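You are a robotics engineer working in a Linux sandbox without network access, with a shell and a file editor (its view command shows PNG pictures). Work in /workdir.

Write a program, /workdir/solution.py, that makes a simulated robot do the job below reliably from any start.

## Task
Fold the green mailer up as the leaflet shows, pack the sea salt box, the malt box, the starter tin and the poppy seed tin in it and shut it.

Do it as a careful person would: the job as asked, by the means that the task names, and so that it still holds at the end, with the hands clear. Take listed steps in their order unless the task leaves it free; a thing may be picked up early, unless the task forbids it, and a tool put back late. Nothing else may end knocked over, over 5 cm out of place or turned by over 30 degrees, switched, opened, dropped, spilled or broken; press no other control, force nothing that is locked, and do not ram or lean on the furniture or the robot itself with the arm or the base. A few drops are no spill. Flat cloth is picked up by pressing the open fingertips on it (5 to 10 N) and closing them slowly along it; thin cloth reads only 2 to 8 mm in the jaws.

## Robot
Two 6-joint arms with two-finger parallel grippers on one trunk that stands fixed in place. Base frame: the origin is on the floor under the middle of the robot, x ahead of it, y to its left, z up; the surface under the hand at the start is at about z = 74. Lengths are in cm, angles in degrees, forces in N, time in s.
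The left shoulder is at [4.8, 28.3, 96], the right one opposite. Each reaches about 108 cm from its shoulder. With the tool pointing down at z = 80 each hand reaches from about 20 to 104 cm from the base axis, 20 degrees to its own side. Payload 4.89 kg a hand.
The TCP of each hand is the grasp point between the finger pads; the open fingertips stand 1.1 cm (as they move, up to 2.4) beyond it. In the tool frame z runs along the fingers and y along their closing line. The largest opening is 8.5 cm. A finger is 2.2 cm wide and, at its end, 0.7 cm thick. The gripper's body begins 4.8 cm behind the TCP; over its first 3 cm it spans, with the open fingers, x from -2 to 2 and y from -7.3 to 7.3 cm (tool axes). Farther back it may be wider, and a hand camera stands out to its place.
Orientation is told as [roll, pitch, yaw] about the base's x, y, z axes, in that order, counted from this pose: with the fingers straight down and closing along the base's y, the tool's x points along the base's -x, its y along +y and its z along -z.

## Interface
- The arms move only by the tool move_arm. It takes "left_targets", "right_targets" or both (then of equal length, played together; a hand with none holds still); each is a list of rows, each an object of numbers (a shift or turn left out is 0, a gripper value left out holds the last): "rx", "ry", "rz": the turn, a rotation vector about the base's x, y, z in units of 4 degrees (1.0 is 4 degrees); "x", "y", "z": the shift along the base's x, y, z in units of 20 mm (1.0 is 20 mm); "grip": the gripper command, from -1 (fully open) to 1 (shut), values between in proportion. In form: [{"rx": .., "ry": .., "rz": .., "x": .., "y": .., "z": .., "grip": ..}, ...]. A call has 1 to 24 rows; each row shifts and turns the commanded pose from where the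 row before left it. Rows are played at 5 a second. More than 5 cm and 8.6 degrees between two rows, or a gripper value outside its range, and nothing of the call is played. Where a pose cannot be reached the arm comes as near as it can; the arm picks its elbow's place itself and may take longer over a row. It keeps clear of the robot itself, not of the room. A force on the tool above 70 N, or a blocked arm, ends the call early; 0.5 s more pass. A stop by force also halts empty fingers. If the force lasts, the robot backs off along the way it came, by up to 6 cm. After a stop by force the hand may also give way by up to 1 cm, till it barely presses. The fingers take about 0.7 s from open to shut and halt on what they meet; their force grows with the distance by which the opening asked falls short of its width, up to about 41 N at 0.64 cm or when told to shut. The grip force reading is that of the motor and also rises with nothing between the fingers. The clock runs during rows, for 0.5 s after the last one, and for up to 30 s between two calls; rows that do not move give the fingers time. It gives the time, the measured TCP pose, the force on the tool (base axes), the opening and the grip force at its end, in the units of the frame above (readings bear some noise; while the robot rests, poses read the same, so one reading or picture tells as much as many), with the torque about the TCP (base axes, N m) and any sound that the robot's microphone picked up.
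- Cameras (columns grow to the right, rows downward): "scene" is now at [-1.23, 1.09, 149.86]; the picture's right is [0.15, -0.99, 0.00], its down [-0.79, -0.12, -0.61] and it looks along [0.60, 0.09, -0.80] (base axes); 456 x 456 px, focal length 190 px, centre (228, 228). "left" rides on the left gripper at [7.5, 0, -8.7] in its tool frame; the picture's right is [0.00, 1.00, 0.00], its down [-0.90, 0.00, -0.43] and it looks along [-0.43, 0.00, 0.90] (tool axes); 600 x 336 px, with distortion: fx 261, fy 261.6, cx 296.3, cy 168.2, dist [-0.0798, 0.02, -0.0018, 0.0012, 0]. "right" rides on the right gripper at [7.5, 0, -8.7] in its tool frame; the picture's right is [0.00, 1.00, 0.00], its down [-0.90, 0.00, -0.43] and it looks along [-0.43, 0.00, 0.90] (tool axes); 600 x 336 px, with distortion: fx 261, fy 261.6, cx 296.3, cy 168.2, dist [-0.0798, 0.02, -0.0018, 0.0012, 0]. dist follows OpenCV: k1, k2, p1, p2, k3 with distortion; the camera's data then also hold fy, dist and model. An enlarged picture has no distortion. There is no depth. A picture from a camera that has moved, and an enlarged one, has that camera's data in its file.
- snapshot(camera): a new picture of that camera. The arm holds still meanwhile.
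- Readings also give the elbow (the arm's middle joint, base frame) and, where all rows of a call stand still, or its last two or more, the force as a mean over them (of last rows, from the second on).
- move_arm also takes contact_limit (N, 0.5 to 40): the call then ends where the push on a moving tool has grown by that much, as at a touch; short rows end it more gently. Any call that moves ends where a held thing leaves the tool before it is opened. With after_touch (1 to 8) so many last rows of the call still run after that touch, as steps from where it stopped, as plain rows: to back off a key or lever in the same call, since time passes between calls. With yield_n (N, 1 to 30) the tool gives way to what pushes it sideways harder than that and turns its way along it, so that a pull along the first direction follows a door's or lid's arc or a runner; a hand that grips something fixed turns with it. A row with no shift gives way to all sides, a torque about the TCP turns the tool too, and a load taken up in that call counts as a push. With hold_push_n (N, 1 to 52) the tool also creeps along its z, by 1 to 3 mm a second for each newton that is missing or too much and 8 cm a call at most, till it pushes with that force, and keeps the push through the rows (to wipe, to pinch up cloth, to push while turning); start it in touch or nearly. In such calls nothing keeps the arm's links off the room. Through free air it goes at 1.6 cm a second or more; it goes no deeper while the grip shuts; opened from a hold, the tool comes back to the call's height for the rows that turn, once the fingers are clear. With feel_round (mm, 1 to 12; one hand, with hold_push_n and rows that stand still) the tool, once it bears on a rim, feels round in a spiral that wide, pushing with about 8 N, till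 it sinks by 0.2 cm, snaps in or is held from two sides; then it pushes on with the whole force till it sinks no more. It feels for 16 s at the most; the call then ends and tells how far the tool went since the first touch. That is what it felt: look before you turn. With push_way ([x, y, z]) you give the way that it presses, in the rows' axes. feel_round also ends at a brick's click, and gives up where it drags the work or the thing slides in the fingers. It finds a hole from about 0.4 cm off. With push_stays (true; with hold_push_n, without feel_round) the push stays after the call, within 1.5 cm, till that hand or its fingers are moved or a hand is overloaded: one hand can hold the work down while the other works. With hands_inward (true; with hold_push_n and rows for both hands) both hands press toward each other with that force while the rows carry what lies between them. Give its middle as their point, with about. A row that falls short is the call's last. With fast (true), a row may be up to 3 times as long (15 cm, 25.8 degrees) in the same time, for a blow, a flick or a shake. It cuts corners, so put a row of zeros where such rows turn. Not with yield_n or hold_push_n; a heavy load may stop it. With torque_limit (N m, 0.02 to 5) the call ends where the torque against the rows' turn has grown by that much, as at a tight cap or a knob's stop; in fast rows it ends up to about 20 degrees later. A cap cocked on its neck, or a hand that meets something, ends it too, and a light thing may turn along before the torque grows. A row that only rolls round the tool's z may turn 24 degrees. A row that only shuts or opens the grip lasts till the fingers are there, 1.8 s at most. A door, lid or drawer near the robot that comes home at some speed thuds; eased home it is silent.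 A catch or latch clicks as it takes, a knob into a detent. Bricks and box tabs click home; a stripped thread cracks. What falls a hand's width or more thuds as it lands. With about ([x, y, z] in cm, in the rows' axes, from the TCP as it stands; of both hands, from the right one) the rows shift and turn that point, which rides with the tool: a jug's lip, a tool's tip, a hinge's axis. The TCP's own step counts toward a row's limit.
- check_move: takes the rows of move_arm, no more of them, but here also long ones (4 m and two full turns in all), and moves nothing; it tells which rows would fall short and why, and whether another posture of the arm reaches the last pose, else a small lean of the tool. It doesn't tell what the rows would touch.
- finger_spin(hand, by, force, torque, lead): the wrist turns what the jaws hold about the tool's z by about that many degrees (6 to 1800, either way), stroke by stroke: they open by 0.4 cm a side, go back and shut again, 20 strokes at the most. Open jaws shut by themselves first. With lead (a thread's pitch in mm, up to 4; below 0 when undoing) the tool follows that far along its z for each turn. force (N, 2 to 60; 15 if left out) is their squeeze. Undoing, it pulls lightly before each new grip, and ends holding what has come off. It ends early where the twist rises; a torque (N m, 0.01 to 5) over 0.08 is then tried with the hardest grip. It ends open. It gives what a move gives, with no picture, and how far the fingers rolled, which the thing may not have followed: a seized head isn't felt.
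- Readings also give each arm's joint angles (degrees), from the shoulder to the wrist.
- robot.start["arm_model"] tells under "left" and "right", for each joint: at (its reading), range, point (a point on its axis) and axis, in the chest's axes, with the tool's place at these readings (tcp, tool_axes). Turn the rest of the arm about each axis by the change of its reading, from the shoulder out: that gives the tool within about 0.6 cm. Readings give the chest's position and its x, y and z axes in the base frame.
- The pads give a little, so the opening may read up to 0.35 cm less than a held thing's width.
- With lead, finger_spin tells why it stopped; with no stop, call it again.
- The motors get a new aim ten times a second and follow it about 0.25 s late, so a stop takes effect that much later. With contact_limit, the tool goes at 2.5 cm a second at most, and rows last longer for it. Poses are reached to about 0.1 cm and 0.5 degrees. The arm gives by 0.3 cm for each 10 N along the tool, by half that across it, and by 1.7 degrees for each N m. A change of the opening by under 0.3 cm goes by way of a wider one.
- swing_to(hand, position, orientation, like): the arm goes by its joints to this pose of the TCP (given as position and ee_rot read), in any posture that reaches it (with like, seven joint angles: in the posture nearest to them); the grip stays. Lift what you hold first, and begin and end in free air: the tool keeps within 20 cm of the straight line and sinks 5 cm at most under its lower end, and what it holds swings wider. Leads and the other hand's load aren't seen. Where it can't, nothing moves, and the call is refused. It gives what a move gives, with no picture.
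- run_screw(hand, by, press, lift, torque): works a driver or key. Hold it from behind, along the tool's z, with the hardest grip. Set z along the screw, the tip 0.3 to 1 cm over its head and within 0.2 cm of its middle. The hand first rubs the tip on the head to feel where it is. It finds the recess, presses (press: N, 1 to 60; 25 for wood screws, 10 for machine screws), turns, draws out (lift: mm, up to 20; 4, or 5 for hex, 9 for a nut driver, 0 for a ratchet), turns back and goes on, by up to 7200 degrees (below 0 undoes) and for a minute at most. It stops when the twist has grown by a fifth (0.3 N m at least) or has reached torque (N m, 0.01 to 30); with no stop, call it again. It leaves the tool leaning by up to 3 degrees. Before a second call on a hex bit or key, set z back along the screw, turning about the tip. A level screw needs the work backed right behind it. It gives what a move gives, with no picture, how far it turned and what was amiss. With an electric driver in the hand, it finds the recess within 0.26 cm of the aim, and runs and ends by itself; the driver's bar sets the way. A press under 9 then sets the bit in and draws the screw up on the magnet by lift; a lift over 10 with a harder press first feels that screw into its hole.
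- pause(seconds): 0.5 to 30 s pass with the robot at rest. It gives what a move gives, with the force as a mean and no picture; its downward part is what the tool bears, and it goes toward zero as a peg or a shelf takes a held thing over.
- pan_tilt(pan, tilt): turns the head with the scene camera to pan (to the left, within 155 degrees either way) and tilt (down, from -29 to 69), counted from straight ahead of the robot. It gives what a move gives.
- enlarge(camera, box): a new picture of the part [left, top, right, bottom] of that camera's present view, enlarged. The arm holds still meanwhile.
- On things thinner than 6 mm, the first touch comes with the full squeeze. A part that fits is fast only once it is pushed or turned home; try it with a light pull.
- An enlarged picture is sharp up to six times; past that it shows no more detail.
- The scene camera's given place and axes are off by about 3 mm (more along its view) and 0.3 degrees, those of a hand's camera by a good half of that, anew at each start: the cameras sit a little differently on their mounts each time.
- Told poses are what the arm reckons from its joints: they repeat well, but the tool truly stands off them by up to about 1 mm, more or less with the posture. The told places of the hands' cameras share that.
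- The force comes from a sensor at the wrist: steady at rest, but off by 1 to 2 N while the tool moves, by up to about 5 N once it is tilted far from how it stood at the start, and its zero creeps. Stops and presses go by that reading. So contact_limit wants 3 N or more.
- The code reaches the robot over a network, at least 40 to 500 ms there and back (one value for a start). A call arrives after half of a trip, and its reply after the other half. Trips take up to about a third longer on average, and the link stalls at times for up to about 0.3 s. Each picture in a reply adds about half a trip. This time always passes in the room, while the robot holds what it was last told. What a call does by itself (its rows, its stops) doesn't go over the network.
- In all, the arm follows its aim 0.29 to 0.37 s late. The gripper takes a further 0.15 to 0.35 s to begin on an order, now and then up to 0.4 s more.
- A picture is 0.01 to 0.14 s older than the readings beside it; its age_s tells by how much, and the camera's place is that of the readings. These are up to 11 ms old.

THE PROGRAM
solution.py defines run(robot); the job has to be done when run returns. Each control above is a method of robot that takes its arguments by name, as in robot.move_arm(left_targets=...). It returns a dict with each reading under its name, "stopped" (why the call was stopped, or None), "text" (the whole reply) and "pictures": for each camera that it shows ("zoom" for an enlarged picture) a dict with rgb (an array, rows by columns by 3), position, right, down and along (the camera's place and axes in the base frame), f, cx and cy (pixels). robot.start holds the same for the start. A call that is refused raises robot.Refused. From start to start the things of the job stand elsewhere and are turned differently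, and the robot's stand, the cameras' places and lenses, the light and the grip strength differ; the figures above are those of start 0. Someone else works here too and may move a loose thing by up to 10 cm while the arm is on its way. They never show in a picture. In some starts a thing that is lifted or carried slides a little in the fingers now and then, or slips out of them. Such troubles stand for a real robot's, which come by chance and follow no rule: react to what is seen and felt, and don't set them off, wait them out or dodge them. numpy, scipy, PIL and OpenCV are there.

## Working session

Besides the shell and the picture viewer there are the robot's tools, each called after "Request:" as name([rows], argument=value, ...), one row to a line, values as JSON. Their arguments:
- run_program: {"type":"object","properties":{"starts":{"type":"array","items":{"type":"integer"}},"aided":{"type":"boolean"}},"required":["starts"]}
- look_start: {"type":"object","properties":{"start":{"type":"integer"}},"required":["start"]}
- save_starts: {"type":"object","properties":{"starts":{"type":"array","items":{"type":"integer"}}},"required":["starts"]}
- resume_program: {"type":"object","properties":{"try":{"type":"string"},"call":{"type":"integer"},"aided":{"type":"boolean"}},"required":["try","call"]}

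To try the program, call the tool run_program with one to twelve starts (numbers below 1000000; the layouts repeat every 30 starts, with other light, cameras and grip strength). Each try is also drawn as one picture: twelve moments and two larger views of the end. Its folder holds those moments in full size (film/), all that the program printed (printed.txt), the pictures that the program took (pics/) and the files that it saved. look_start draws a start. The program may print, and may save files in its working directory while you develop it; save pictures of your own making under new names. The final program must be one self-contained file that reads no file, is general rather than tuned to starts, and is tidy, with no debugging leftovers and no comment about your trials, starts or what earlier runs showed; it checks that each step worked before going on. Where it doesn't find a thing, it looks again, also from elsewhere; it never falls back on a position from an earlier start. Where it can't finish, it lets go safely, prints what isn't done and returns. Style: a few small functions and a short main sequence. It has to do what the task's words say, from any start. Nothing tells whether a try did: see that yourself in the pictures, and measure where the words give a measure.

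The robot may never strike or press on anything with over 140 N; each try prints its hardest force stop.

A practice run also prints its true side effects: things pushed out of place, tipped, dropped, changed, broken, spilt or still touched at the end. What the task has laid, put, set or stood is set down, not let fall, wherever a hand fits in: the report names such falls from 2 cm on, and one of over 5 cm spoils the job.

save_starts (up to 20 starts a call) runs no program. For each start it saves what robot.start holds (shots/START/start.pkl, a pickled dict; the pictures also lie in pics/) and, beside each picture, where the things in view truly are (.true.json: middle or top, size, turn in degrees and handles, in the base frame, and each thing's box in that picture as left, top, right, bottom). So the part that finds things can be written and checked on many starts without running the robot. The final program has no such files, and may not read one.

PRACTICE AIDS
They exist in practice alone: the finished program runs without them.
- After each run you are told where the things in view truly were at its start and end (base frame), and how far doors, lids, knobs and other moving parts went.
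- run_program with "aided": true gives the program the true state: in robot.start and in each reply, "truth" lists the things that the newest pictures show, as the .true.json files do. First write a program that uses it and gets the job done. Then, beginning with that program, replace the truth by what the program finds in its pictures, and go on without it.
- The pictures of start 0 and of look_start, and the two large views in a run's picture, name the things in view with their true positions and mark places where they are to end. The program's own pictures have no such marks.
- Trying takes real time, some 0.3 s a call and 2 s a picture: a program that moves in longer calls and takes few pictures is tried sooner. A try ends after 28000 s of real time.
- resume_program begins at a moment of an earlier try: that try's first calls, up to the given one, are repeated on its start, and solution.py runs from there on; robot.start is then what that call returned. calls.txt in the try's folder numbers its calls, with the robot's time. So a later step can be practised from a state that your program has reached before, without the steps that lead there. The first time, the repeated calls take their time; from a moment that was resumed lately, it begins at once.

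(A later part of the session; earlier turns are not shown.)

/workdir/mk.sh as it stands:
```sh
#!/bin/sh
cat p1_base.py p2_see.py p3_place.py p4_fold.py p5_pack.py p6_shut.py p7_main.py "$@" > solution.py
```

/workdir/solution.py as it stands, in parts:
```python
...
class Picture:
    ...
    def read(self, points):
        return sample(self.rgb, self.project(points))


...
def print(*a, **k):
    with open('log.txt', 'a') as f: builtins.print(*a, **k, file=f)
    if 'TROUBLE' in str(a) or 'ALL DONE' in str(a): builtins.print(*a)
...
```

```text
truly, parts that move: green mailer right inner wall turns from 90 (shut) to 0 (open) degrees: 0 at the start, 0 to 109.7 on the way, 97.6 at the end; green mailer right wall top turns from 90 (shut) to 0 (open) degrees: 0 at the start, 0 to 98.8 on the way, 81.6 at the end; green mailer left front ear turns from 90 (shut) to 0 (open) degrees: -0 at the start, -0 to 168.2 on the way, 89.6 at the end; green mailer right outer wall turns from 90 (shut) to 0 (open) degrees: -0 at the start, -0 to 90.2 on the way, 89.6 at the end; green mailer right back ear turns from 90 (shut) to 0 (open) degrees: 0 at the start, -73 to 156.1 on the way, 89.5 at the end; green mailer left inner wall turns from 90 (shut) to 0 (open) degrees: 0 at the start, 0 to 99.3 on the way, 93.8 at the end; green mailer right front ear turns from 90 (shut) to 0 (open) degrees: -0 at the start, -0 to 168.2 on the way, 89.4 at the end; green mailer left wall top turns from 90 (shut) to 0 (open) degrees: 0 at the start, -0.6 to 99 on the way, 85.5 at the end
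ALL DONE err [0.14 -0.00] -0.0 | BW=91 FW=83 LBE=90 LFE=90 LIW=94 LLW=89 LOW=90 LWT=86 LID=91 RBE=90 RFE=89 RIW=98 RLW=103 ROW=90 RWT=82 TF=88 sea [-3.3 0.1 1.2] malt[2.8 0.2 1.2] star[-3.3 0.1 3.1] popp[3.2 -0.0 3.1]

start 618: the program ran to its end; ended at 622 s after 343 calls; force stops 0; side effects: none; picture: runs/122_start618/film.png
truly, at the start (base frame, cm): green mailer middle [76.7, 4.2, 74.1], turned -57.0 degrees; sea salt box middle [72.7, 32.6, 74.9], turned 118.0 degrees; green mailer inside top [77.0, 4.4, 74.3], turned -57.0 degrees; malt box middle [67.8, -14.6, 74.9], turned 101.0 degrees; starter tin middle [77.6, 42.6, 74.9], turned -97.0 degrees; poppy seed tin middle [74.8, -26.5, 74.9], turned 162.0 degrees; blue handle middle [70.9, 51.0, 77.0], turned 0.0 degrees; red handle middle [80.9, 50.0, 77.0], turned 0.0 degrees; yellow handle middle [69.9, 59.5, 77.0], turned 0.0 degrees; green handle middle [79.9, 58.5, 77.0], turned 0.0 degrees; green mailer left inner wall middle [66.1, 20.1, 74.1], turned to 0.0 degrees (shut 90.0, open 0.0); carrying post middle [91.4, 56.0, 80.8], turned -90.0 degrees; green mailer left wall top middle [68.0, 17.4, 74.1], turned to 0.0 degrees (shut 90.0, open 0.0); green mailer front wall middle [69.6, -0.5, 74.1], turned to 0.0 degrees (shut 90.0, open 0.0); green mailer right front ear middle [76.0, -9.9, 74.1], turned to -0.0 degrees (shut 90.0, open 0.0); green mailer left back ear middle [77.3, 18.3, 74.1], turned to 0.0 degrees (shut 90.0, open 0.0)
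truly, at the end (base frame, cm): green mailer middle [73.7, 3.4, 74.1], turned -101.0 degrees; sea salt box middle [74.4, 6.5, 75.2], turned 169.0 degrees; green mailer inside top [74.1, 3.3, 74.3], turned -101.0 degrees; malt box middle [73.6, 0.5, 75.2], turned 171.0 degrees; starter tin middle [74.3, 6.7, 77.1], turned -147.0 degrees; poppy seed tin middle [73.3, 0.1, 77.1], turned 152.0 degrees; green mailer left wall top middle [75.4, 12.2, 80.2], turned to 93.9 degrees (shut 90.0, open 0.0); green mailer right wall top middle [72.1, -5.5, 80.3], turned to 81.2 degrees (shut 90.0, open 0.0); green mailer left front ear middle [72.2, 12.8, 77.3], turned to 89.4 degrees (shut 90.0, open 0.0); green mailer right front ear middle [68.9, -4.9, 77.3], turned to 89.4 degrees (shut 90.0, open 0.0); green mailer left outer wall middle [75.5, 12.6, 77.2], turned to 89.6 degrees (shut 90.0, open 0.0); green mailer right outer wall middle [72.0, -5.8, 77.2], turned to 89.6 degrees (shut 90.0, open 0.0); blue handle middle [70.9, 51.0, 77.0], turned 0.0 degrees; green mailer left inner wall middle [75.3, 11.9, 77.2], turned to 85.4 degrees (shut 90.0, open 0.0); green mailer right inner wall middle [72.2, -5.1, 77.4], turned to 98.0 degrees (shut 90.0, open 0.0); green mailer left lid wing middle [75.3, 11.5, 77.8], turned to 89.0 degrees (shut 90.0, open 0.0)
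truly, parts that move: green mailer left inner wall turns from 90 (shut) to 0 (open) degrees: 0 at the start, 0 to 109.4 on the way, 85.4 at the end; green mailer left wall top turns from 90 (shut) to 0 (open) degrees: 0 at the start, 0 to 99.1 on the way, 93.9 at the end; green mailer front wall turns from 90 (shut) to 0 (open) degrees: 0 at the start, -2.9 to 89.8 on the way, 84.8 at the end; green mailer right front ear turns from 90 (shut) to 0 (open) degrees: -0 at the start, -0 to 167.9 on the way, 89.4 at the end; green mailer left back ear turns from 90 (shut) to 0 (open) degrees: 0 at the start, -48.8 to 159.5 on the way, 89.5 at the end; green mailer left outer wall turns from 90 (shut) to 0 (open) degrees: -0 at the start, -0 to 90.4 on the way, 89.6 at the end; green mailer back wall turns from 90 (shut) to 0 (open) degrees: -0 at the start, -0.3 to 154.8 on the way, 91.3 at the end; green mailer left lid wing turns from 90 (shut) to 0 (open) degrees: 0 at the start, 0 to 162.4 on the way, 89 at the end
ALL DONE err [0.08 0.13] 0.5 | BW=91 FW=85 LBE=90 LFE=89 LIW=85 LLW=89 LOW=90 LWT=94 LID=91 RBE=90 RFE=89 RIW=98 RLW=103 ROW=90 RWT=81 TF=88 sea [-3.3 -0.0 1.2] malt[2.8 0.3 1.2] star[-3.4 -0.1 3.1] popp[3.2 0.1 3.1]
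```

```bash
cd /workdir; for d in runs/122_*; do echo "== $d: $(grep -c 'sprung_open' $d/log.txt) looks; $(grep -h 'press_tabs_home' $d/log.txt | awk '{print $5}' | tr '\n' ' ') | WT $(grep -h sprung_open $d/log.txt | grep -o '[LR]WT=[0-9]*' | tr '\n' ' ') | picks $(grep -c ' pick_up ' $d/log.txt) none $(grep -c 'pick_up None' $d/log.txt) slides $(grep -c slide_blank $d/log.txt) | g $(grep -h ' pinch ' $d/log.txt | grep -o 'g[0-9]*' | tr '\n' ' ')"; grep -h 'stop:\|TROUBLE\|text:' $d/log.txt | sed 's/row [0-9]*/row/' | cut -c1-130 | sort | uniq -c; done
```

```text
== runs/122_start541: 0 looks; 2 2  | WT  | picks 4 none 0 slides 2 | g g19 g20 g19 g19 g24 
      1    stop: stopped in row (left hand): the held thing left the tool
      3    stop: stopped in row (right hand): the held thing left the tool
== runs/122_start548: 0 looks; 2 2  | WT  | picks 5 none 0 slides 5 | g g18 g17 g17 g17 g22 
      3    stop: stopped in row (left hand): the held thing left the tool
      1    stop: stopped in row (right hand): the held thing left the tool
== runs/122_start555: 0 looks; 2 2  | WT  | picks 5 none 0 slides 2 | g g20 g20 g20 g20 g18 
      2    stop: stopped in row (left hand): the held thing left the tool
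      3    stop: stopped in row (right hand): the held thing left the tool
== runs/122_start562: 0 looks; 2 2  | WT  | picks 5 none 0 slides 1 | g g35 g35 g35 g35 g31 
      2    stop: stopped in row (left hand): the held thing left the tool
== runs/122_start569: 0 looks; 2 2  | WT  | picks 5 none 0 slides 2 | g g25 g25 g25 g24 g29 
      4    stop: stopped in row (left hand): the held thing left the tool
      1    stop: stopped in row (right hand): the held thing left the tool
== runs/122_start576: 0 looks; 2 2  | WT  | picks 6 none 0 slides 2 | g g39 g39 g39 g39 g43 
      2    stop: stopped in row (left hand): the held thing left the tool
      2    stop: stopped in row (right hand): the held thing left the tool
== runs/122_start583: 0 looks; 2 2  | WT  | picks 6 none 0 slides 1 | g g17 g18 g18 g17 g21 
      3    stop: stopped in row (left hand): the held thing left the tool
== runs/122_start590: 0 looks; 2 2  | WT  | picks 4 none 0 slides 3 | g g19 g18 g19 g18 g22 
      3    stop: stopped in row (left hand): the held thing left the tool
      1    stop: stopped in row (right hand): the held thing left the tool
== runs/122_start597: 0 looks; 2 2  | WT  | picks 5 none 0 slides 4 | g g21 g22 g21 g21 g25 
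      2    stop: stopped in row (right hand): the held thing left the tool
== runs/122_start604: 0 looks; 2 2  | WT  | picks 5 none 0 slides 1 | g g27 g27 g27 g27 g28 
      2    stop: stopped in row (left hand): the held thing left the tool
      3    stop: stopped in row (right hand): the held thing left the tool
== runs/122_start611: 0 looks; 2 2  | WT  | picks 5 none 0 slides 2 | g g36 g36 g36 g36 g39 
      5    stop: stopped in row (left hand): the held thing left the tool
== runs/122_start618: 0 looks; 2 2  | WT  | picks 6 none 0 slides 2 | g g22 g21 g22 g21 g25 
      1    stop: stopped in row (left hand): the held thing left the tool
      3    stop: stopped in row (right hand): the held thing left the tool
```

```bash
cd /workdir && cat p2_see.py
```

```text
# ---------------------------------------------------------------- the mailer's shape

def mailer_panels():
    """For each panel of the flat blank: its parent, a point on its hinge, the hinge's axis and its outline."""
    def whole(*half):
        return [*half, *((-u, v) for u, v in reversed(half))]

    ear = [(9, 5.7), (14, 5.7), (14, 9.8), (11.7, 11.2), (9, 11.3)]
    wing = [(8.2, 11.8), (9, 11.85), (10, 12.2), (11, 13), (12, 14.1), (13.4, 16.2), (13.4, 19.7), (8.2, 21.4)]
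    panels = {
        'base': (None, (0, 0), (1, 0), whole((9.33, -5.4), (9.33, 5.4))),
        'front': ('base', (0, -5.4), (-1, 0), whole((9.1, -5.4), (9.1, -11.5))),
        'back': ('base', (0, 5.4), (1, 0), whole((9.1, 5.4), (9.1, 11.5))),
        'lid': ('back', (0, 11.5), (1, 0), whole((8.2, 11.5), (8.2, 21.95))),
        'flap': ('lid', (0, 21.95), (1, 0), whole((7.7, 21.95), (7.7, 25.5), (7.1, 26.9), (5.7, 27.5))),
    }
    for side in HAND:
        for name, parent, outline in (
                ('front ear', 'front', [(u, -v) for u, v in ear]),
                ('back ear', 'back', ear),
                ('wing', 'lid', wing),
                ('outer', 'base', [(9.33, -5.55), (15.42, -5.55), (15.42, 5.55), (9.33, 5.55)]),
                ('top', ('outer', side), [(15.42, -5.55), (16.1, -5.55), (16.1, 5.55), (15.42, 5.55)]),
                ('inner', ('top', side), [(16.1, -5.1), (22.2, -4.85), (22.2, 4.85), (16.1, 5.1)])):
            outline = [(side * u, v) for u, v in outline]
            panels[name, side] = parent, outline[0], (0, -side), outline
    return {name: (parent, vec(*point, 0), vec(*axis, 0), np.c_[outline, np.zeros(len(outline))])
            for name, (parent, point, axis, outline) in panels.items()}


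def along_outline(corners, spacing=0.4):
    """Points along a panel's outline, and their outward normals."""
    points, normals = [], []
    for start, end in zip(corners, np.roll(corners, -1, 0)):
        count = int(np.linalg.norm(end - start) / spacing) + 1
        normal = np.cross(end - start, (0, 0, 1)) / np.linalg.norm(end - start)
        points += list(np.linspace(start, end, 2 * count + 1)[1::2])
        normals += [normal * np.sign(normal @ (start - corners.mean(0)))] * count
    return np.array(points), np.array(normals)


PANELS = mailer_panels()
EDGES = {name: along_outline(panel[3]) for name, panel in PANELS.items()}
HALF_CARD = 0.15
CARD_COLOUR = vec(81, 123, 95)


def frames(mailer):
    """Each panel's turn and shift, for a mailer given by x, y, z, yaw and the angles of its folds."""
    found = {}
    for name, (parent, point, axis, _) in PANELS.items():
        if parent is None:
            found[name] = turn(z=mailer['yaw']), vec(mailer['x'], mailer['y'], mailer['z'] + HALF_CARD)
        else:
            (axes, shift), fold = found[parent], turn(*axis * mailer.get(name, 0))
            found[name] = axes @ fold, axes @ (point - fold @ point) + shift
    return found


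def outlines(mailer):
    return [PANELS[name][3] @ axes.T + shift for name, (axes, shift) in frames(mailer).items()]


# ---------------------------------------------------------------- seeing

class Picture:
    """An undistorted, colour-balanced picture and its camera, whose place may be corrected by a turn and a shift."""

    def __init__(self, data, gains=np.ones(3), correction=(np.eye(3), np.zeros(3))):
        self.lens = np.array([[data['f'], 0, data['cx'] - 0.5],
                              [0, data.get('fy', data['f']), data['cy'] - 0.5], [0, 0, 1]])
        self.rgb = np.float32(np.minimum(data['rgb'] * gains, 255 * gains.min()))
        if data.get('dist') is not None:
            self.rgb = cv2.undistort(self.rgb, self.lens, vec(*data['dist']))
        self.place = correction[0] @ data['position'] + correction[1]
        self.axes = np.array([data['right'], data['down'], data['along']]) @ correction[0].T

    def project(self, points):
        seen = (points - self.place) @ self.axes.T @ self.lens.T
        return seen[..., :2] / np.maximum(seen[..., 2:], 1)

    def ground(self, pixels, z):
        """The points at this height that the pixels show."""
        rays = np.insert(pixels, 2, 1, axis=-1) @ np.linalg.inv(self.lens).T @ self.axes
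        return self.place + rays * (z - self.place[2]) / rays[..., 2:]

    def read(self, points):
        return sample(self.rgb, self.project(points))


def sample(image, pixels):
    return cv2.remap(image, np.float32(pixels), None, cv2.INTER_LINEAR)


def hull(points):
    return cv2.convexHull(np.float32(points))[:, 0]


def draw(shape, polygons):
    mask = np.zeros(shape[:2], np.uint8)
    for polygon in polygons:
        cv2.fillPoly(mask, [np.int32(np.round(np.clip(polygon, -5000, 5000) * 16))], 1, shift=4)
    return mask


def without_specks(mask, size=7):
    return cv2.morphologyEx(np.uint8(mask), cv2.MORPH_OPEN, np.ones((size, size))) > 0


def tints(rgb):
    """How much red outweighs green, and green outweighs blue, whatever the brightness."""
    red, green, blue = np.moveaxis(rgb, -1, 0)
    return (red - green) / (red + green + 20), (green - blue) / (green + blue + 20)


def greenness(rgb):
    """About 0.2 on the card, 0 on grey or blue things and -0.1 on the wood."""
    red, yellow = tints(rgb)
    return np.minimum(-red, np.maximum(3 * yellow, 0))


def is_grey(red, yellow, level):
    return (abs(red) < 0.07) & (abs(yellow - 0.02) < 0.09) & (level > 53)


def is_white(red, yellow, level):
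    return is_grey(red, yellow, level) & (level > 85)


def shows_card(picture, points):
    return greenness(picture.read(points)) > 0.07


def silhouette(picture, mailer):
    """The points of each panel that should lie on the mailer's outline, and their normals in the picture."""
    covered = draw(picture.rgb.shape, map(picture.project, outlines(mailer)))
    points, normals = {}, []
    for name, (axes, shift) in frames(mailer).items():
        edge, outward = EDGES[name]
        edge = edge + (0, 0, HALF_CARD * np.sign((picture.place - shift) @ axes[:, 2]))
        at, out, on = (picture.project((edge + 0.1 * step) @ axes.T + shift)
                       for step in (0, outward, np.cross(outward, (0, 0, 1))))
        normal = (on - at)[:, ::-1] * (1, -1)
        normal *= np.sign(np.sum(normal * (out - at), 1))[:, None] / (np.hypot(*normal.T)[:, None] + 1e-9)
        near = sample(covered, at[:, None] + normal[:, None] * vec(3, 4, 6)[:, None]).any(1)
        keep = ~near & np.all((at > 4) & (at < vec(*covered.shape[::-1]) - 5), 1)
        points[name] = edge[keep]
        normals.append(normal[keep])
    return points, np.concatenate(normals)


def find_edges(green, pixels, normals, span):
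    """How far along each normal the card gives way to the table; NaN where it nowhere does."""
    steps = np.arange(-span - 3, span + 4)
    profile = sample(green, pixels[:, None] + normals[:, None] * steps[:, None])
    inside, outside = profile[:, :-6] + profile[:, 1:-5], profile[:, 5:-1] + profile[:, 6:]
    before, after = profile[:, 3:-3] - 0.04, profile[:, 4:-2] - 0.04
    offsets = steps[3:-3] + before / np.maximum(before - after, 1e-6)
    offsets[~((inside > 0.16) & (outside < -0.06) & (before >= 0) & (after < 0))] = np.inf
    nearest = offsets[np.arange(len(offsets)), np.abs(offsets).argmin(1)]
    return np.where(np.isfinite(nearest), nearest, np.nan)


def fit_mailer(picture, guess, free, span=16):
    """Fit the values named in free (each with its likely error) to the outline in a picture.

    The outline may also be shrunk all round, as the green ends a little before the card does.
    Also tells how many points of the outline were found where they should be.
    """
    green = greenness(cv2.GaussianBlur(picture.rgb, (0, 0), 0.8))
    mailer, free = {**dict.fromkeys(free, 0), **guess, 'shrunk': 0.7}, {**free, 'shrunk': 0.7}
    start, prior = vec(*(mailer[name] for name in free)), np.diag(1 / vec(*free.values()))

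    def projected(state):
        return np.concatenate([picture.project(points[name] @ axes.T + shift)
                               for name, (axes, shift) in frames(state).items()]) - state['shrunk'] * normals

    for width in np.geomspace(span, 3, 8):
        points, normals = silhouette(picture, mailer)
        check(len(normals), 'the mailer is out of sight')
        pixels = projected(mailer)
        offsets = find_edges(green, pixels, normals, int(width))
        slopes = np.array([np.sum((projected({**mailer, name: mailer[name] + 0.05}) - pixels) * normals, 1) / 0.05
                           for name in free]).T
        known, values = np.isfinite(offsets), vec(*(mailer[name] for name in free))
        change = np.zeros(len(free))
        for _ in range(4):
            weights = 0.3 / np.hypot(1, (offsets - slopes @ change)[known] / (width / 4))
            change = np.linalg.lstsq(np.r_[slopes[known] * weights[:, None], prior],
                                     np.r_[offsets[known] * weights, prior @ (start - values)], rcond=None)[0]
        mailer.update(zip(free, values + change))
    return mailer, np.sum(np.abs(offsets) < 2)


def find_fold(picture, mailer, fold, angles):
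    """The angle of a fold at which the panels' cut edges, which are brown, lie best on those in a picture."""
    def lines(panels, width):
        pixels = [np.int32(np.round(picture.project(corners))) for corners in panels]
        return cv2.polylines(np.zeros(green.shape, np.uint8), pixels, True, 1, width) > 0

    green = np.clip(greenness(cv2.GaussianBlur(picture.rgb, (0, 0), 0.8)), 0, 0.2)
    edges = cv2.dilate(green, np.ones((7, 7))) - cv2.erode(green, np.ones((3, 3))) - 0.025
    flat, bent = (outlines({**mailer, fold: angle}) for angle in (0, 90))
    edges[lines([one for one, other in zip(flat, bent) if np.allclose(one, other)], 9)] = 0
    return max(angles, key=lambda angle: edges[lines(outlines({**mailer, fold: angle}), 1)].sum())


TABLE = 74.0
CELL = 0.5
GRID = np.stack(np.meshgrid(np.arange(35, 125, CELL), np.arange(-70, 70, CELL), 0, indexing='ij'), -1)[:, :, 0]


def on_grid(points):
    return (points[..., 1::-1] - GRID[0, 0, 1::-1]) / CELL


def colour_gains(picture):
    """The factors for red, green and blue that take out a camera's cast, judged by the card on the table."""
    rgb = picture.read(GRID + (0, 0, TABLE))[GRID[..., 0] < 100]
    card = rgb[greenness(rgb) > 0.07]
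    return CARD_COLOUR / np.median(card, axis=0) if len(card) > 200 else np.ones(3)


def search_mailer(picture, guess, turns):
    """The rough place of a mailer of known shape anywhere on the table, or None."""
    green = np.float32(shows_card(picture, GRID + (0, 0, guess['z'])))
    best = 0.4, None
    for yaw in guess['yaw'] + turns:
        shadows = [picture.ground(picture.project(corners), guess['z']) for corners in outlines({**guess, 'yaw': yaw})]
        shape = draw((193, 193), [(corners[:, 1::-1] - (guess['y'], guess['x'])) / CELL + 96 for corners in shadows])
        score = cv2.filter2D(green, -1, 2.0 * shape - cv2.dilate(shape, np.ones((13, 13))), borderType=0)
        x, y, _ = GRID.reshape(-1, 3)[score.argmax()]
        if score.max() / shape.sum() > best[0]:
            best = score.max() / shape.sum(), {**guess, 'x': x, 'y': y, 'yaw': yaw}
    return best[1]


def find_table_edge(picture, height, y):
    """The table's front edge in a picture from above: its x at the given y, and its bearing from the y axis."""
    across, along = np.arange(45, 80, 0.2), np.arange(-30, 30, 0.5)
    best = 0, None
    for bearing in np.arange(-12, 12.1, 0.25):
        x = across[:, None] - along * np.tan(np.radians(bearing))
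        rgb = picture.read(np.stack(np.broadcast_arrays(x, y + along, height), -1))
        warmth = rgb[..., 0] - rgb[..., 2]
        bare = (greenness(rgb) < 0.04) & (rgb.max(-1) > 25)
        rise = (np.clip(warmth[4:] - warmth[:-4], -60, 60) * (bare[4:] & bare[:-4])).sum(1)
        rise = np.convolve(rise, (1, 2, 3, 2, 1), 'same') / 9
        if rise.max() > best[0]:
            best = rise.max(), (across[rise.argmax() + 2], bearing)
    return best[1] if best[0] > 400 else None


RIM = np.array([cos_sin(angle) for angle in range(0, 360, 15)])
BRICK = np.array([(x, y, z) for x in (-1, 1) for y in (-1, 1) for z in (-1, 1)])
DISC = np.array([(x, y, z) for x, y in RIM for z in (-1, 1)])
BOX_POSTURES = [BRICK * half for half in ((2.9, 1.9, 0.95), (2.9, 0.95, 1.9), (1.9, 0.95, 2.9))]
TIN_POSTURES = [DISC * (2.45, 2.45, 0.95), DISC[:, (0, 2, 1)] * (2.45, 0.95, 2.45)]
COLOURS = {  # how each thing usually looks, and how it looks in the shade or overturned
    'sea salt box': (is_white, is_grey),
    'malt box': (lambda red, yellow, level: (red > 0.02) & (red < 0.2) & (yellow > 0.31),
                 lambda red, yellow, level: (red > 0.02) & (red < 0.2) & (yellow > 0.23)),
    'starter tin': (lambda red, yellow, level: (red > 0.08) & (red > yellow + 0.04), is_grey),
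    'poppy seed tin': (lambda red, yellow, level: (red < 0.05) & (yellow < -0.03), is_grey),
}


class Good:
    """One of the things to pack, as it lies: its corners in the robot's frame, and how well it was seen."""

    def __init__(self, name, shape, centre, yaw, misfit):
        self.name, self.centre, self.yaw, self.misfit = name, centre, yaw, misfit
        self.size = np.ptp(shape, axis=0)
        self.corners = shape @ turn(z=yaw).T + centre


def fit_good(picture, name, patch, floor, doubt):
    """The place and posture in which a thing's outline matches a patch of pixels best."""
    extent, fits = (patch @ RIM.T).max(0), []
    for posture, shape in enumerate(BOX_POSTURES if 'box' in name else TIN_POSTURES):
        centre = picture.ground((patch.min(0) + patch.max(0)) / 2, floor + shape[:, 2].max())
        slopes = RIM @ (picture.project(centre + np.eye(3)[:2]) - picture.project(centre)).T
        scale = np.sqrt(2 * np.mean(slopes ** 2))
        for yaw in range(0, 180, 2 if posture == 0 and 'box' in name else 10):
            error = extent - (picture.project(shape @ turn(z=yaw).T + centre) @ RIM.T).max(0)
            error += np.clip(-error.mean(), 0, 1.2 + 0.1 * scale)  # the colour fades at the outline
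            shift = np.linalg.lstsq(slopes, error, rcond=None)[0]
            misfit = np.sqrt(np.mean((error - slopes @ shift) ** 2)) / scale
            fits.append((misfit + 0.08 * (posture > 0), yaw, posture, centre + (*shift, 0), shape))
    misfit, yaw, _, centre, shape = min(fits, key=lambda fit: fit[:3])
    return Good(name, shape, centre, yaw, misfit + doubt)


def patches(picture, colour, scale):
    """The outlines of the patches of a colour that are about as large as one of the goods."""
    rgb = cv2.GaussianBlur(picture.rgb, (0, 0), 0.7)
    mask = np.uint8(colour(*tints(rgb), rgb[..., 1]))
    for operation, size in ((cv2.MORPH_OPEN, 0.15), (cv2.MORPH_CLOSE, 0.8), (cv2.MORPH_OPEN, 0.5)):
        kernel = cv2.getStructuringElement(cv2.MORPH_ELLIPSE, (int(size * scale) | 1,) * 2)
        mask = cv2.morphologyEx(mask, operation, kernel)
    found = [hull(contour) for contour in cv2.findContours(mask, cv2.RETR_EXTERNAL, cv2.CHAIN_APPROX_NONE)[0]]
    return [patch for patch in found if 3 < cv2.contourArea(patch) / scale ** 2 < 90]


def find_good(picture, name, floor, near, within):
    """The best match for a thing within some distance of a point, or None."""
    scale = picture.lens[0, 0] / np.linalg.norm(near - picture.place)
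    goods = [fit_good(picture, name, patch, floor, doubt)
             for colour, doubt in zip(COLOURS[name], (0, 0.1)) for patch in patches(picture, colour, scale)]
    goods = [good for good in goods if good.misfit < 0.3 and np.linalg.norm(good.centre - near) < within]
    return min(goods, key=lambda good: good.misfit + 0.2 * np.linalg.norm(good.centre - near) / within, default=None)
```

```bash
cd /workdir && cat p3_place.py
```

```text
# ---------------------------------------------------------------- the table and what is on it

POSE = {'x': 2, 'y': 2, 'yaw': 6}


class Job(Arms):
    """The robot with what it knows of the mailer, the goods and the table."""

    def __init__(self, robot):
        super().__init__(robot)
        self.head = Picture(robot.snapshot(camera='scene')['pictures']['scene'])
        self.gains = {camera: colour_gains(Picture(data)) for camera, data in robot.start['pictures'].items()}
        self.correction = np.eye(3), np.zeros(3)
        self.mailer = self.edge = self.bare = self.tall = None
        self.goods, self.packed = {}, []

    def look(self, point, radius):
        """An enlarged picture from the head, round a point in the robot's frame."""
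        half = self.head.lens[0, 0] * radius / ((point - self.head.place) @ self.head.axes[2])
        middle = np.clip(self.head.project(point), half, vec(*self.head.rgb.shape[1::-1]) - half)
        box = [int(value) for value in (*middle - half, *middle + half)]
        data = self.robot.enlarge(camera='scene', box=box)['pictures']['zoom']
        return Picture(data, self.gains['scene'], self.correction)

    def look_from(self, side):
        """A picture from a hand, with its grey fingertips blacked out."""
        self.go(side, [STILL, STILL], yielding=True)
        picture = Picture(self.robot.snapshot(camera=HAND[side])['pictures'][HAND[side]], self.gains[HAND[side]])
        fingers = [BRICK * (1.1, 0.55, 2) + (0, way * (self.width(side) / 2 + 0.3), -1.8) for way in (-1, 1)]
        fingers = [self.to_robot(self.tip(side) + corners @ self.orientation(side).T) for corners in fingers]
        picture.rgb[draw(picture.rgb.shape, [hull(picture.project(corners)) for corners in fingers]) > 0] = 0
        return picture

    def reaches(self, side, pose):
        rows, _ = self.rows(side, [pose])
        return 'would fall short' not in self.robot.check_move(**{HAND[side] + '_targets': rows})['text']

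    def take_frame(self, mailer):
        self.origin, self.axes = vec(mailer['x'], mailer['y'], TABLE), turn(z=mailer['yaw'])

    def park(self):
        """Take both hands up and out of the head's view."""
        self.move({side: [np.maximum(self.tip(side), (-99, -99, 14)),
                          [self.to_mailer(vec(54, -46 * side, TABLE + 20)), tool(), 0]] for side in HAND}, 4.5)


def views_from_above(job):
    """Pictures of the table from the hands' cameras, for what the head does not show."""
    for side in HAND:
        for x, y in ((68, 32), (88, 30), (78, 22)):
            job.go(side, [[job.to_mailer(vec(x, -y * side, TABLE + 26)), tool(), 0]], 4.5)
            yield job.look_from(side)
        job.park()


def locate_blank(job):
    """Find the flat blank anywhere on the table."""
    job.park()
    for picture in chain([job.look(vec(80, 0, TABLE), 42)], views_from_above(job)):
        guess = search_mailer(picture, blank_about(vec(80, 0, TABLE), 0), np.arange(-180, 180, 4))
        if guess:
            job.mailer, found = fit_mailer(picture, guess, POSE)
            if found > 150:
                return
    raise Trouble('the flat mailer was not found')


def calibrate(job):
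    """Find the table's edge, and correct the head's camera by two opposite views from a hand."""
    for _ in range(3):
        locate_blank(job)
        before, fits, edges = job.mailer, [], []
        side = 1 if pivot(before)[1] < 0 else -1
        above = job.to_mailer(vec(min(pivot(before)[0], 76), pivot(before)[1], TABLE + 22))
        for way in (side, -side):
            job.go(side, [[above, tool()], [above + (7 * way, 0, 0), tool(90 - 90 * way)]], 4.5)
            picture = job.look_from(side)
            fits.append(fit_mailer(picture, before, {**POSE, 'z': 1}, span=24)[0])
            edges.append(find_table_edge(picture, TABLE, 0))
        locate_blank(job)
        if all(edges) and apart(before, job.mailer) < 0.4 and apart(*fits) < 1.5:
            x, y, yaw = (np.mean([fit[key] for fit in fits]) for key in POSE)
            spin = turn(z=yaw - before['yaw'])
            job.correction = spin, vec(x, y, 0) - spin @ (before['x'], before['y'], 0)
            job.edge = np.mean(edges, axis=0)
            return
    raise Trouble("the table's edge was not found")


def apart(first, second):
    """Roughly how far the mailer has moved between two poses."""
    shift = np.hypot(first['x'] - second['x'], first['y'] - second['y'])
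    return shift + 0.15 * abs(wrap(first['yaw'] - second['yaw']))


def edge_x(job, y):
    return job.edge[0] - y * np.tan(np.radians(job.edge[1]))


def survey(job, names):
    """Find the named goods on the table, and return the pictures of it."""
    pictures = [job.look(vec(82, y, TABLE), 33) for y in (27, -27)]
    missing = set(names)
    for group in chain([pictures], ([picture] for picture in views_from_above(job))):
        for name in sorted(missing):
            seen = [find_good(picture, name, TABLE, vec(82, job.mailer['y'], TABLE), 58) for picture in group]
            seen = [good for good in seen if good and -2 < good.centre[0] - job.edge[0] < 48]
            if seen:
                job.goods[name] = min(seen, key=lambda good: good.misfit)
                missing.remove(name)
        if not missing:
            return pictures
    raise Trouble('not found: ' + ', '.join(sorted(missing)))


def map_table(job, pictures):
    """Mark where the wood is bare but for the job's things, and where other things may stand up.

    Any coloured patch may stand up, unless it is printed on white paper.
    """
    job.bare, job.tall = np.zeros((2, *GRID.shape[:2]), bool)
    for picture in pictures:
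        rgb = cv2.GaussianBlur(picture.rgb, (0, 0), 1)
        red, yellow = tints(rgb)
        own = outlines(job.mailer) + [good.corners for good in job.goods.values()]
        own = cv2.dilate(draw(red.shape, [hull(picture.project(corners)) for corners in own]), np.ones((13, 13))) > 0
        other = without_specks(~(own | (abs(red - 0.115) < 0.075) & (abs(yellow - 0.21) < 0.1)))
        white = without_specks(other & is_white(red, yellow, rgb[..., 1]), 3)
        coloured = without_specks(other & (np.hypot(red, yellow) > 0.12) & without_specks(~white, 61))
        job.bare |= sample(np.uint8(~other), picture.project(GRID + (0, 0, TABLE))) > 0
        for height in (3, 4.5, 6):
            job.tall |= sample(np.uint8(coloured), picture.project(GRID + (0, 0, TABLE + height))) > 0
    behind_edge = GRID[..., 0] - edge_x(job, GRID[..., 1])
    job.bare &= behind_edge > 0
    job.tall &= behind_edge > 5


def distance_to(mask):
    return cv2.distanceTransform(np.uint8(mask == 0), cv2.DIST_L2, 5) * CELL


# ---------------------------------------------------------------- handling the goods

GRIP_HEIGHT = 0.55
CARRY_HEIGHT = 3.5


def obstacles(job, but):
    """Points on everything that a hand should keep clear of, in the mailer's frame."""
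    points = [GRID[job.tall] + (0, 0, TABLE + height) for height in (2, 4, 6.5)]
    points += [EDGES[name][0] @ axes.T + shift for name, (axes, shift) in frames(job.mailer).items()]
    points += [(good.corners + np.roll(good.corners, shift, 0)) / 2
               for name, good in job.goods.items() if name != but for shift in (0, 2, 4)]
    points = job.to_mailer(np.concatenate(points))
    return points[points[:, 2] > 0.6]


def clearance(points, pose):
    """About how near the gripper comes to any of the points."""
    point, axes, opening = pose
    x, y, depth = ((points - point) @ axes * (1, 1, -1)).T
    half, links = opening / 2, 6.1 + opening / 8.5
    wide = blend(depth, (0, 0.6, 3.8, 4.2, 8, 10.5, 12, 21),
                 (half + 0.7, half + 1.25, half + 1.25, half + 2.6, links, links, 3.7, 5))
    ahead = blend(depth, (3.8, 6, 9, 10, 14, 17), (1.1, 1.9, 1.9, 9.3, 9.3, 5))
    behind = blend(depth, (3.8, 6, 9, 10), (1.1, 1.9, 1.9, 5))
    return np.max([abs(y) - wide, x - ahead, -x - behind, -depth], axis=0).min(initial=9)


def leaning(bearing, lean):
    """Pads upright, the camera toward the bearing and the wrist leaning that way too."""
    return turn(z=bearing + 90) @ tool(-90, 0, -lean)


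def side_of(job, name):
    return 1 if job.to_mailer(job.goods[name].centre)[0] > 0 else -1


def grip_point(job, good, lean):
    """Where the fingertips take a thing: low, but clear of the table."""
    height = max(GRIP_HEIGHT, 0.25 + 1.1 * cos_sin(lean)[1])
    return job.to_mailer(good.centre) + (0, 0, good.size[2] / 2 - 1.9 + height)


def suits_tray(good, lean, width):
    return lean < 20 and width == good.size[1]


def choose_grasp(job, side, good):
    """The bearing, lean and width of the best grasp, or None."""
    points, options = obstacles(job, good.name), []
    along = good.yaw - np.degrees(np.arctan2(job.axes[1, 0], job.axes[0, 0]))
    is_round = good.size[0] == good.size[1]
    for offset in range(0, 360, 15 if is_round else 90):
        bearing, width = wrap(along + offset + 90) - 90, good.size[1 if offset % 180 == 0 else 0]
        for lean in (8, 18, 28, 38):
            room = min(clearance(points, [grip_point(job, good, lean), leaning(bearing, lean), width + 2.2]), 1.5)
            cost = 0.9 * (not suits_tray(good, lean, width)) - room + abs(bearing + 90) / 400 + lean / 100
            if abs(bearing + 90) < 105 and room > -0.3:
                options.append((cost, bearing, lean, width))
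    for _, bearing, lean, width in sorted(options):
        if job.reaches(side, [grip_point(job, good, lean) + (0, 1, 0), leaning(bearing, lean), width + 2.2]):
            return bearing, lean, width
    return None


def travel(job, side, pose, **options):
    """Go to a pose over the table, round the outside of the mailer if that stands up."""
    start, end = job.tip(side), pose[0]
    ways = []
    if np.linalg.norm((end - start)[:2]) > 6 or np.linalg.norm(turn_between(job.orientation(side), pose[1])) > 45:
        height = max(end[2], min(start[2], 9), CARRY_HEIGHT)
        first, last = vec(*start[:2], max(start[2], height)), vec(*end[:2], height)
        out, back = (vec(side * max(side * u, 25 if job.mailer.get('back') else 0), v, z) for u, v, z in (first, last))
        lean = np.degrees(np.arccos(-max(job.orientation(side)[2, 2], pose[1][2, 2], -0.99)))
        ways = [first, out, [None, leaning(-90, lean)], back, [None, *pose[1:]], last]
    return job.go(side, ways + [pose], **options)


def pick_up(job, side, name):
    """Grip a thing after a close look at it. Returns the grasp, or None if it was not gripped."""
    height, been_near = 9, False
    for _ in range(6):
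        good = job.goods[name]
        grasp = choose_grasp(job, side, good)
        if grasp is None:
            return None
        bearing, lean, width = grasp
        axes = leaning(bearing, lean)
        travel(job, side, [grip_point(job, good, lean) - height * axes[:, 2], axes, width + 2.2])
        seen = find_good(job.look_from(side), name, good.centre[2] - good.size[2] / 2, good.centre, 14)
        if seen is None and height == 9:
            return None
        job.goods[name], been_near = seen or good, been_near or height < 9
        if been_near and seen and np.linalg.norm(seen.centre - good.centre) < 0.7:
            break
        height = 3.8 if seen else 9
    else:
        return None
    point = grip_point(job, seen, lean)
    job.go(side, [point - 2.5 * axes[:, 2], point], 0.6, contact_limit=6)
    if job.tip(side)[2] < point[2] + 0.4:
        job.grip(side, 0)
        if abs(job.width(side) - width + 0.15) < 0.5:
            return grasp
        job.grip(side, width + 2.2)
    job.go(side, [job.drawn_back(side, 9)])
    return None


def holds(job, side, width):
    return job.width(side) > width - 1


def put_down(job, side, point, width):
    """Lower what the hand still holds till it stands, let go and draw back."""
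    if holds(job, side, width):
        job.go(side, [point - (0, 0, 0.7)], 0.3, carrying=True, contact_limit=4)
        job.grip(side, width + 0.6, yielding=True)
        job.go(side, [job.drawn_back(side, 9)])


def free_spot(job, side, name, needed):
    """The nearest place to set a thing down, away from the area that is needed."""
    others = [hull(on_grid(good.corners)) for key, good in job.goods.items() if key != name]
    room = np.min([distance_to(needed) - 5, distance_to(~job.bare) - 5, distance_to(job.tall) - 8.5,
                   distance_to(draw(GRID.shape, others)) - 6, 90 - GRID[..., 0],
                   side * job.to_mailer(GRID)[..., 0] - 15], axis=0)
    way = np.linalg.norm((GRID - job.goods[name].centre)[..., :2], axis=-1)
    best = (np.minimum(room, 0.5) - way / 40).argmax()
    check(room.flat[best] > -2.5, f'there is no room to set the {name} aside')
    return job.to_mailer(GRID.reshape(-1, 3)[best] + (0, 0, TABLE))


def set_aside(job, side, name, grasp, needed):
    """Put the held thing down on free table, a box with its long side toward the robot."""
    _, lean, width = grasp
    good, spot = job.goods[name], free_spot(job, side, name, needed) + (0, 0, GRIP_HEIGHT)
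    bearing = -90 + 70 * side if width > good.size[1] else -90
    travel(job, side, [spot + (0, 0, 2.5), leaning(bearing, lean), 0], carrying=True)
    put_down(job, side, job.tip(side) * (1, 1, 0) + (0, 0, GRIP_HEIGHT), width)


# ---------------------------------------------------------------- sliding the blank into place

OVERHANG = 7.0   # from the middle of the base to the table's edge, when the folding begins
DRAW_IN = 5.0    # how far the mailer is moved on to the table once its front wall stands
FOLDED = 19, 20, 8   # the room that the folded mailer and the hands take: half width, half depth and middle v
FRONT_CORNER = {side: vec(14 * side, -5.55, 0) for side in HAND}
BACK_CORNER = {side: vec(14 * side, 5.55, 0) for side in HAND}
FLAP_CORNER = {side: vec(8.2 * side, 21.5, 0) for side in HAND}


def pivot(mailer):
    """The middle of the smallest circle round the flat blank."""
    return vec(mailer['x'], mailer['y'], TABLE) + turn(z=mailer['yaw']) @ (0, 4.6, 0)


def blank_about(point, yaw):
    x, y, _ = point - turn(z=yaw) @ (0, 4.6, 0)
    return {'x': x, 'y': y, 'z': TABLE, 'yaw': yaw}


def corner_point(blank, corner, offset=(1.4, 1.1)):
    """Where a fingertip stands in one of the blank's inner corners, in the robot's frame."""
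    return vec(blank['x'], blank['y'], TABLE) + turn(z=blank['yaw']) @ (corner + np.sign(corner) * (*offset, 0))


def stroke(blank, shift, spin):
    count = int(max(abs(spin) / 5, np.linalg.norm(shift) / 2)) + 1
    return [blank_about(pivot(blank) + part * shift, blank['yaw'] + part * spin)
            for part in np.linspace(0, 1, count + 1)]


def overreach(side, x, y):
    """How far a point on the table lies beyond the easy reach of an upright hand."""
    return np.maximum(np.hypot(x - 6, y + 42 * side) - 89.5, 0)


def strain(job, blank, corners, shifts):
    """For each shift of the blank along x, how badly the fingertips would stand in these corners."""
    left, right = tips = [corner_point(blank, corner) for corner in corners]
    too_far = sum(overreach(side, x + shifts, y) ** 4 for side, (x, y, _) in zip(HAND, tips))
    off_the_table = sum(np.maximum(edge_x(job, y) - 0.6 - x - shifts, 0) ** 2 for x, y, _ in tips)
    slant = np.degrees(np.arctan2(right[0] - left[0], left[1] - right[1]))
    return 3 * too_far + 0.5 * off_the_table + 0.05 * max(abs(slant) - 50, 0) ** 2


def plan_turn(job, blank, goal):
    """The first stroke of the easiest way to turn the blank square, at pairs of opposite corners."""
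    wanted, ahead = wrap(goal['yaw'] - blank['yaw']), pivot(goal) + (4, 0, 0) - pivot(blank)
    way, shifts = int(np.sign(wanted)), np.arange(-30, 30, 0.25)
    pairs = [(BACK_CORNER[-way], FRONT_CORNER[way]), *((FRONT_CORNER[side], FLAP_CORNER[-side]) for side in HAND)]
    pairs += [pair[::-1] for pair in pairs]
    poses = stroke(blank, vec(0, np.clip(ahead[1], -0.07 * abs(wanted), 0.07 * abs(wanted)), 0), wanted)
    strains = np.array([[strain(job, pose, pair, shifts) for pair in pairs] for pose in poses])
    effort = vec(*(1, 0.1, 0.1) * 2)[:, None, None] * (shifts[:, None] - shifts) ** 2
    going_on = strains + np.maximum(ahead[0] - shifts, 0.1 * (shifts - ahead[0]))
    best = going_on.copy()
    for step in reversed(range(len(poses) - 1)):
        going_on[step] = strains[step] + (effort + best[step + 1][:, None]).min(2)
        best[step] = np.minimum(going_on[step], strains[step] + 10 + going_on[step].min(0))
    shift = np.abs(shifts).argmin()
    pair = going_on[0, :, shift].argmin()
    for step in range(1, len(poses)):
        shift = (effort[pair, shift] + best[step, pair]).argmin()
        poses[step]['x'] += shifts[shift]
        if best[step, pair, shift] < going_on[step, pair, shift]:
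            break
    return pairs[pair], poses[:step + 1]


def plan_stroke(job, blank, goal):
    """Two corners for the left and the right fingertip, and the poses through which they take the blank.

    The blank is either pushed straight at two like corners or turned at two opposite ones. It is
    never driven by the edges of both ears, between which the fingers would wedge and buckle it.
    """
    wanted, axes = wrap(goal['yaw'] - blank['yaw']), turn(z=goal['yaw'])
    u, v, _ = (pivot(goal) - pivot(blank)) @ axes
    if abs(wanted) > np.clip(2.5 * abs(v), 2.5, 20):
        return plan_turn(job, blank, goal)
    corners = BACK_CORNER if v < 0 else FRONT_CORNER
    return (corners[-1], corners[1]), stroke(blank, axes @ (np.clip(u, -abs(v), abs(v)), v, 0), wanted)


def in_place(blank, goal):
    _, v, _ = vec(blank['x'] - goal['x'], blank['y'] - goal['y'], 0) @ turn(z=goal['yaw'])
    return abs(v) < 0.6 and abs(wrap(blank['yaw'] - goal['yaw'])) < 3


def plan_slide(job, goal):
    """All the poses that the blank is to pass through."""
    poses = [job.mailer]
    for _ in range(6):
        if not in_place(poses[-1], goal):
            poses += plan_stroke(job, poses[-1], goal)[1]
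    return poses


def area_round(mailer, *boxes):
    """The part of the table under boxes that are given by half width, half depth and middle v."""
    boxes = [BRICK[[0, 2, 6, 4]] * (width, depth, 0) + (0, v, 0) for width, depth, v in boxes]
    return draw(GRID.shape, [on_grid(box @ turn(z=mailer['yaw']).T + (mailer['x'], mailer['y'], 0)) for box in boxes])


def area_needed(poses):
    """The part of the table that the blank sweeps, and that the folding takes at its last pose."""
    swept = draw(GRID.shape, [on_grid(corners) for pose in poses for corners in outlines(pose)])
    return swept | area_round(poses[-1], FOLDED, (23, 8.5, DRAW_IN / 2), (26, 2, DRAW_IN))


def in_the_way(job, needed):
    room = distance_to(needed)
    return [name for name, good in job.goods.items() if sample(room, on_grid(good.corners)[None]).min() < 1.2]


def choose_goal(job):
    """The place at the table's edge with the most room for the hands and the fewest goods in the way."""
    options, tall = [], distance_to(job.tall)
    for y in range(-10, 11, 2):
        goal = {'x': edge_x(job, y) + OVERHANG, 'y': y, 'z': TABLE, 'yaw': job.edge[1] - 90}
        poses = plan_slide(job, goal)
        ends = on_grid(vec(goal['x'] + DRAW_IN, poses[-1]['y'], 0) + np.outer((-1, 1), (0, 30, 0)))
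        cramped = max(0, 10 - sample(tall, ends[None]).min())
        cost = cramped + len(in_the_way(job, area_needed(poses))) + abs(poses[-1]['y']) / 8
        options.append((cost + abs(poses[-1]['y'] - y) / 4, y, goal))
    return min(options)[2]


def slide_blank(job, corners, poses):
    """Stand a fingertip on the table in each of two corners, and push the blank through its poses.

    The fingers push with their narrow sides, as their backs tend to climb on the card.
    """
    (u, v, _), at_flap = corners[0], max(corner[1] for corner in corners) > 20
    across = at_flap and u * v * (poses[-1]['yaw'] - poses[0]['yaw']) > 0
    tip, camera = (vec(1.1, 0.65), 0) if across else (vec(0.65, 1.1), 90)
    camera += 180 * (abs(wrap(poses[len(poses) // 2]['yaw'] + camera)) < 90)
    play = (0.3, 0.3) if at_flap else (0.65, 0)

    def at(side, blank, gap, height):
        point = corner_point(blank, corners[side > 0], tip + gap) + (0, 0, height)
        lean = turn(y=-2.5 * max(overreach(side, *point[:2]) - 1.5, 0))
        return [job.to_mailer(point), job.axes.T @ lean @ turn(z=blank['yaw']) @ tool(camera), 0]

    job.move({side: [at(side, poses[0], 1.2, height) for height in (7, 2.5)] for side in HAND}, 4)
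    now, found = fit_mailer(job.look(pivot(poses[0]), 28), poses[0], POSE, span=8)
    if found < 100 or apart(now, poses[0]) > 0.8:
        return
    height = {}
    for side in HAND:
        job.go(side, [at(side, poses[0], 1.2, 0.6)], 0.5, contact_limit=5)
        touched = job.go(side, [at(side, poses[0], 1.2, -0.35)], 0.12, contact_limit=4)
        height[side] = 0.04 + (job.tip(side)[2] if touched else 0.05)
        if height[side] > 0.26:
            return
        job.go(side, [at(side, poses[0], 1.2, height[side])])
    job.move({side: [at(side, pose, play, height[side]) for pose in poses + poses[-1:]]
              + [at(side, poses[-1], 1, height[side] + 0.1)] for side in HAND}, 1, contact_limit=12)


def place_blank(job):
    """Clear the goods from its way and bring the blank square to the table's edge, front wall overhanging."""
    goal = None
    for _ in range(24):
        locate_blank(job)
        map_table(job, survey(job, COLOURS))
        goal = goal or choose_goal(job)
        job.take_frame(goal)
        needed = area_needed(plan_slide(job, goal))
        for name in in_the_way(job, needed)[:1]:
            side = side_of(job, name)
            grasp = pick_up(job, side, name)
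            if grasp:
                set_aside(job, side, name, grasp, needed)
            break
        else:
            if in_place(job.mailer, goal):
                return job.take_frame(job.mailer)
            slide_blank(job, *plan_stroke(job, job.mailer, goal))
    raise Trouble("the flat mailer could not be brought to the table's edge")
```

```bash
cd /workdir && ./mk.sh && python3 -m pyflakes solution.py 2>/dev/null; python3 -c "
import ast; ast.parse(open('solution.py').read())
print([(s, s%30) for s in range(625, 709, 7)])"; mkdir -p v123 && cp p?_*.py v123/
```

```text
[(625, 25), (632, 2), (639, 9), (646, 16), (653, 23), (660, 0), (667, 7), (674, 14), (681, 21), (688, 28), (695, 5), (702, 12)]
```

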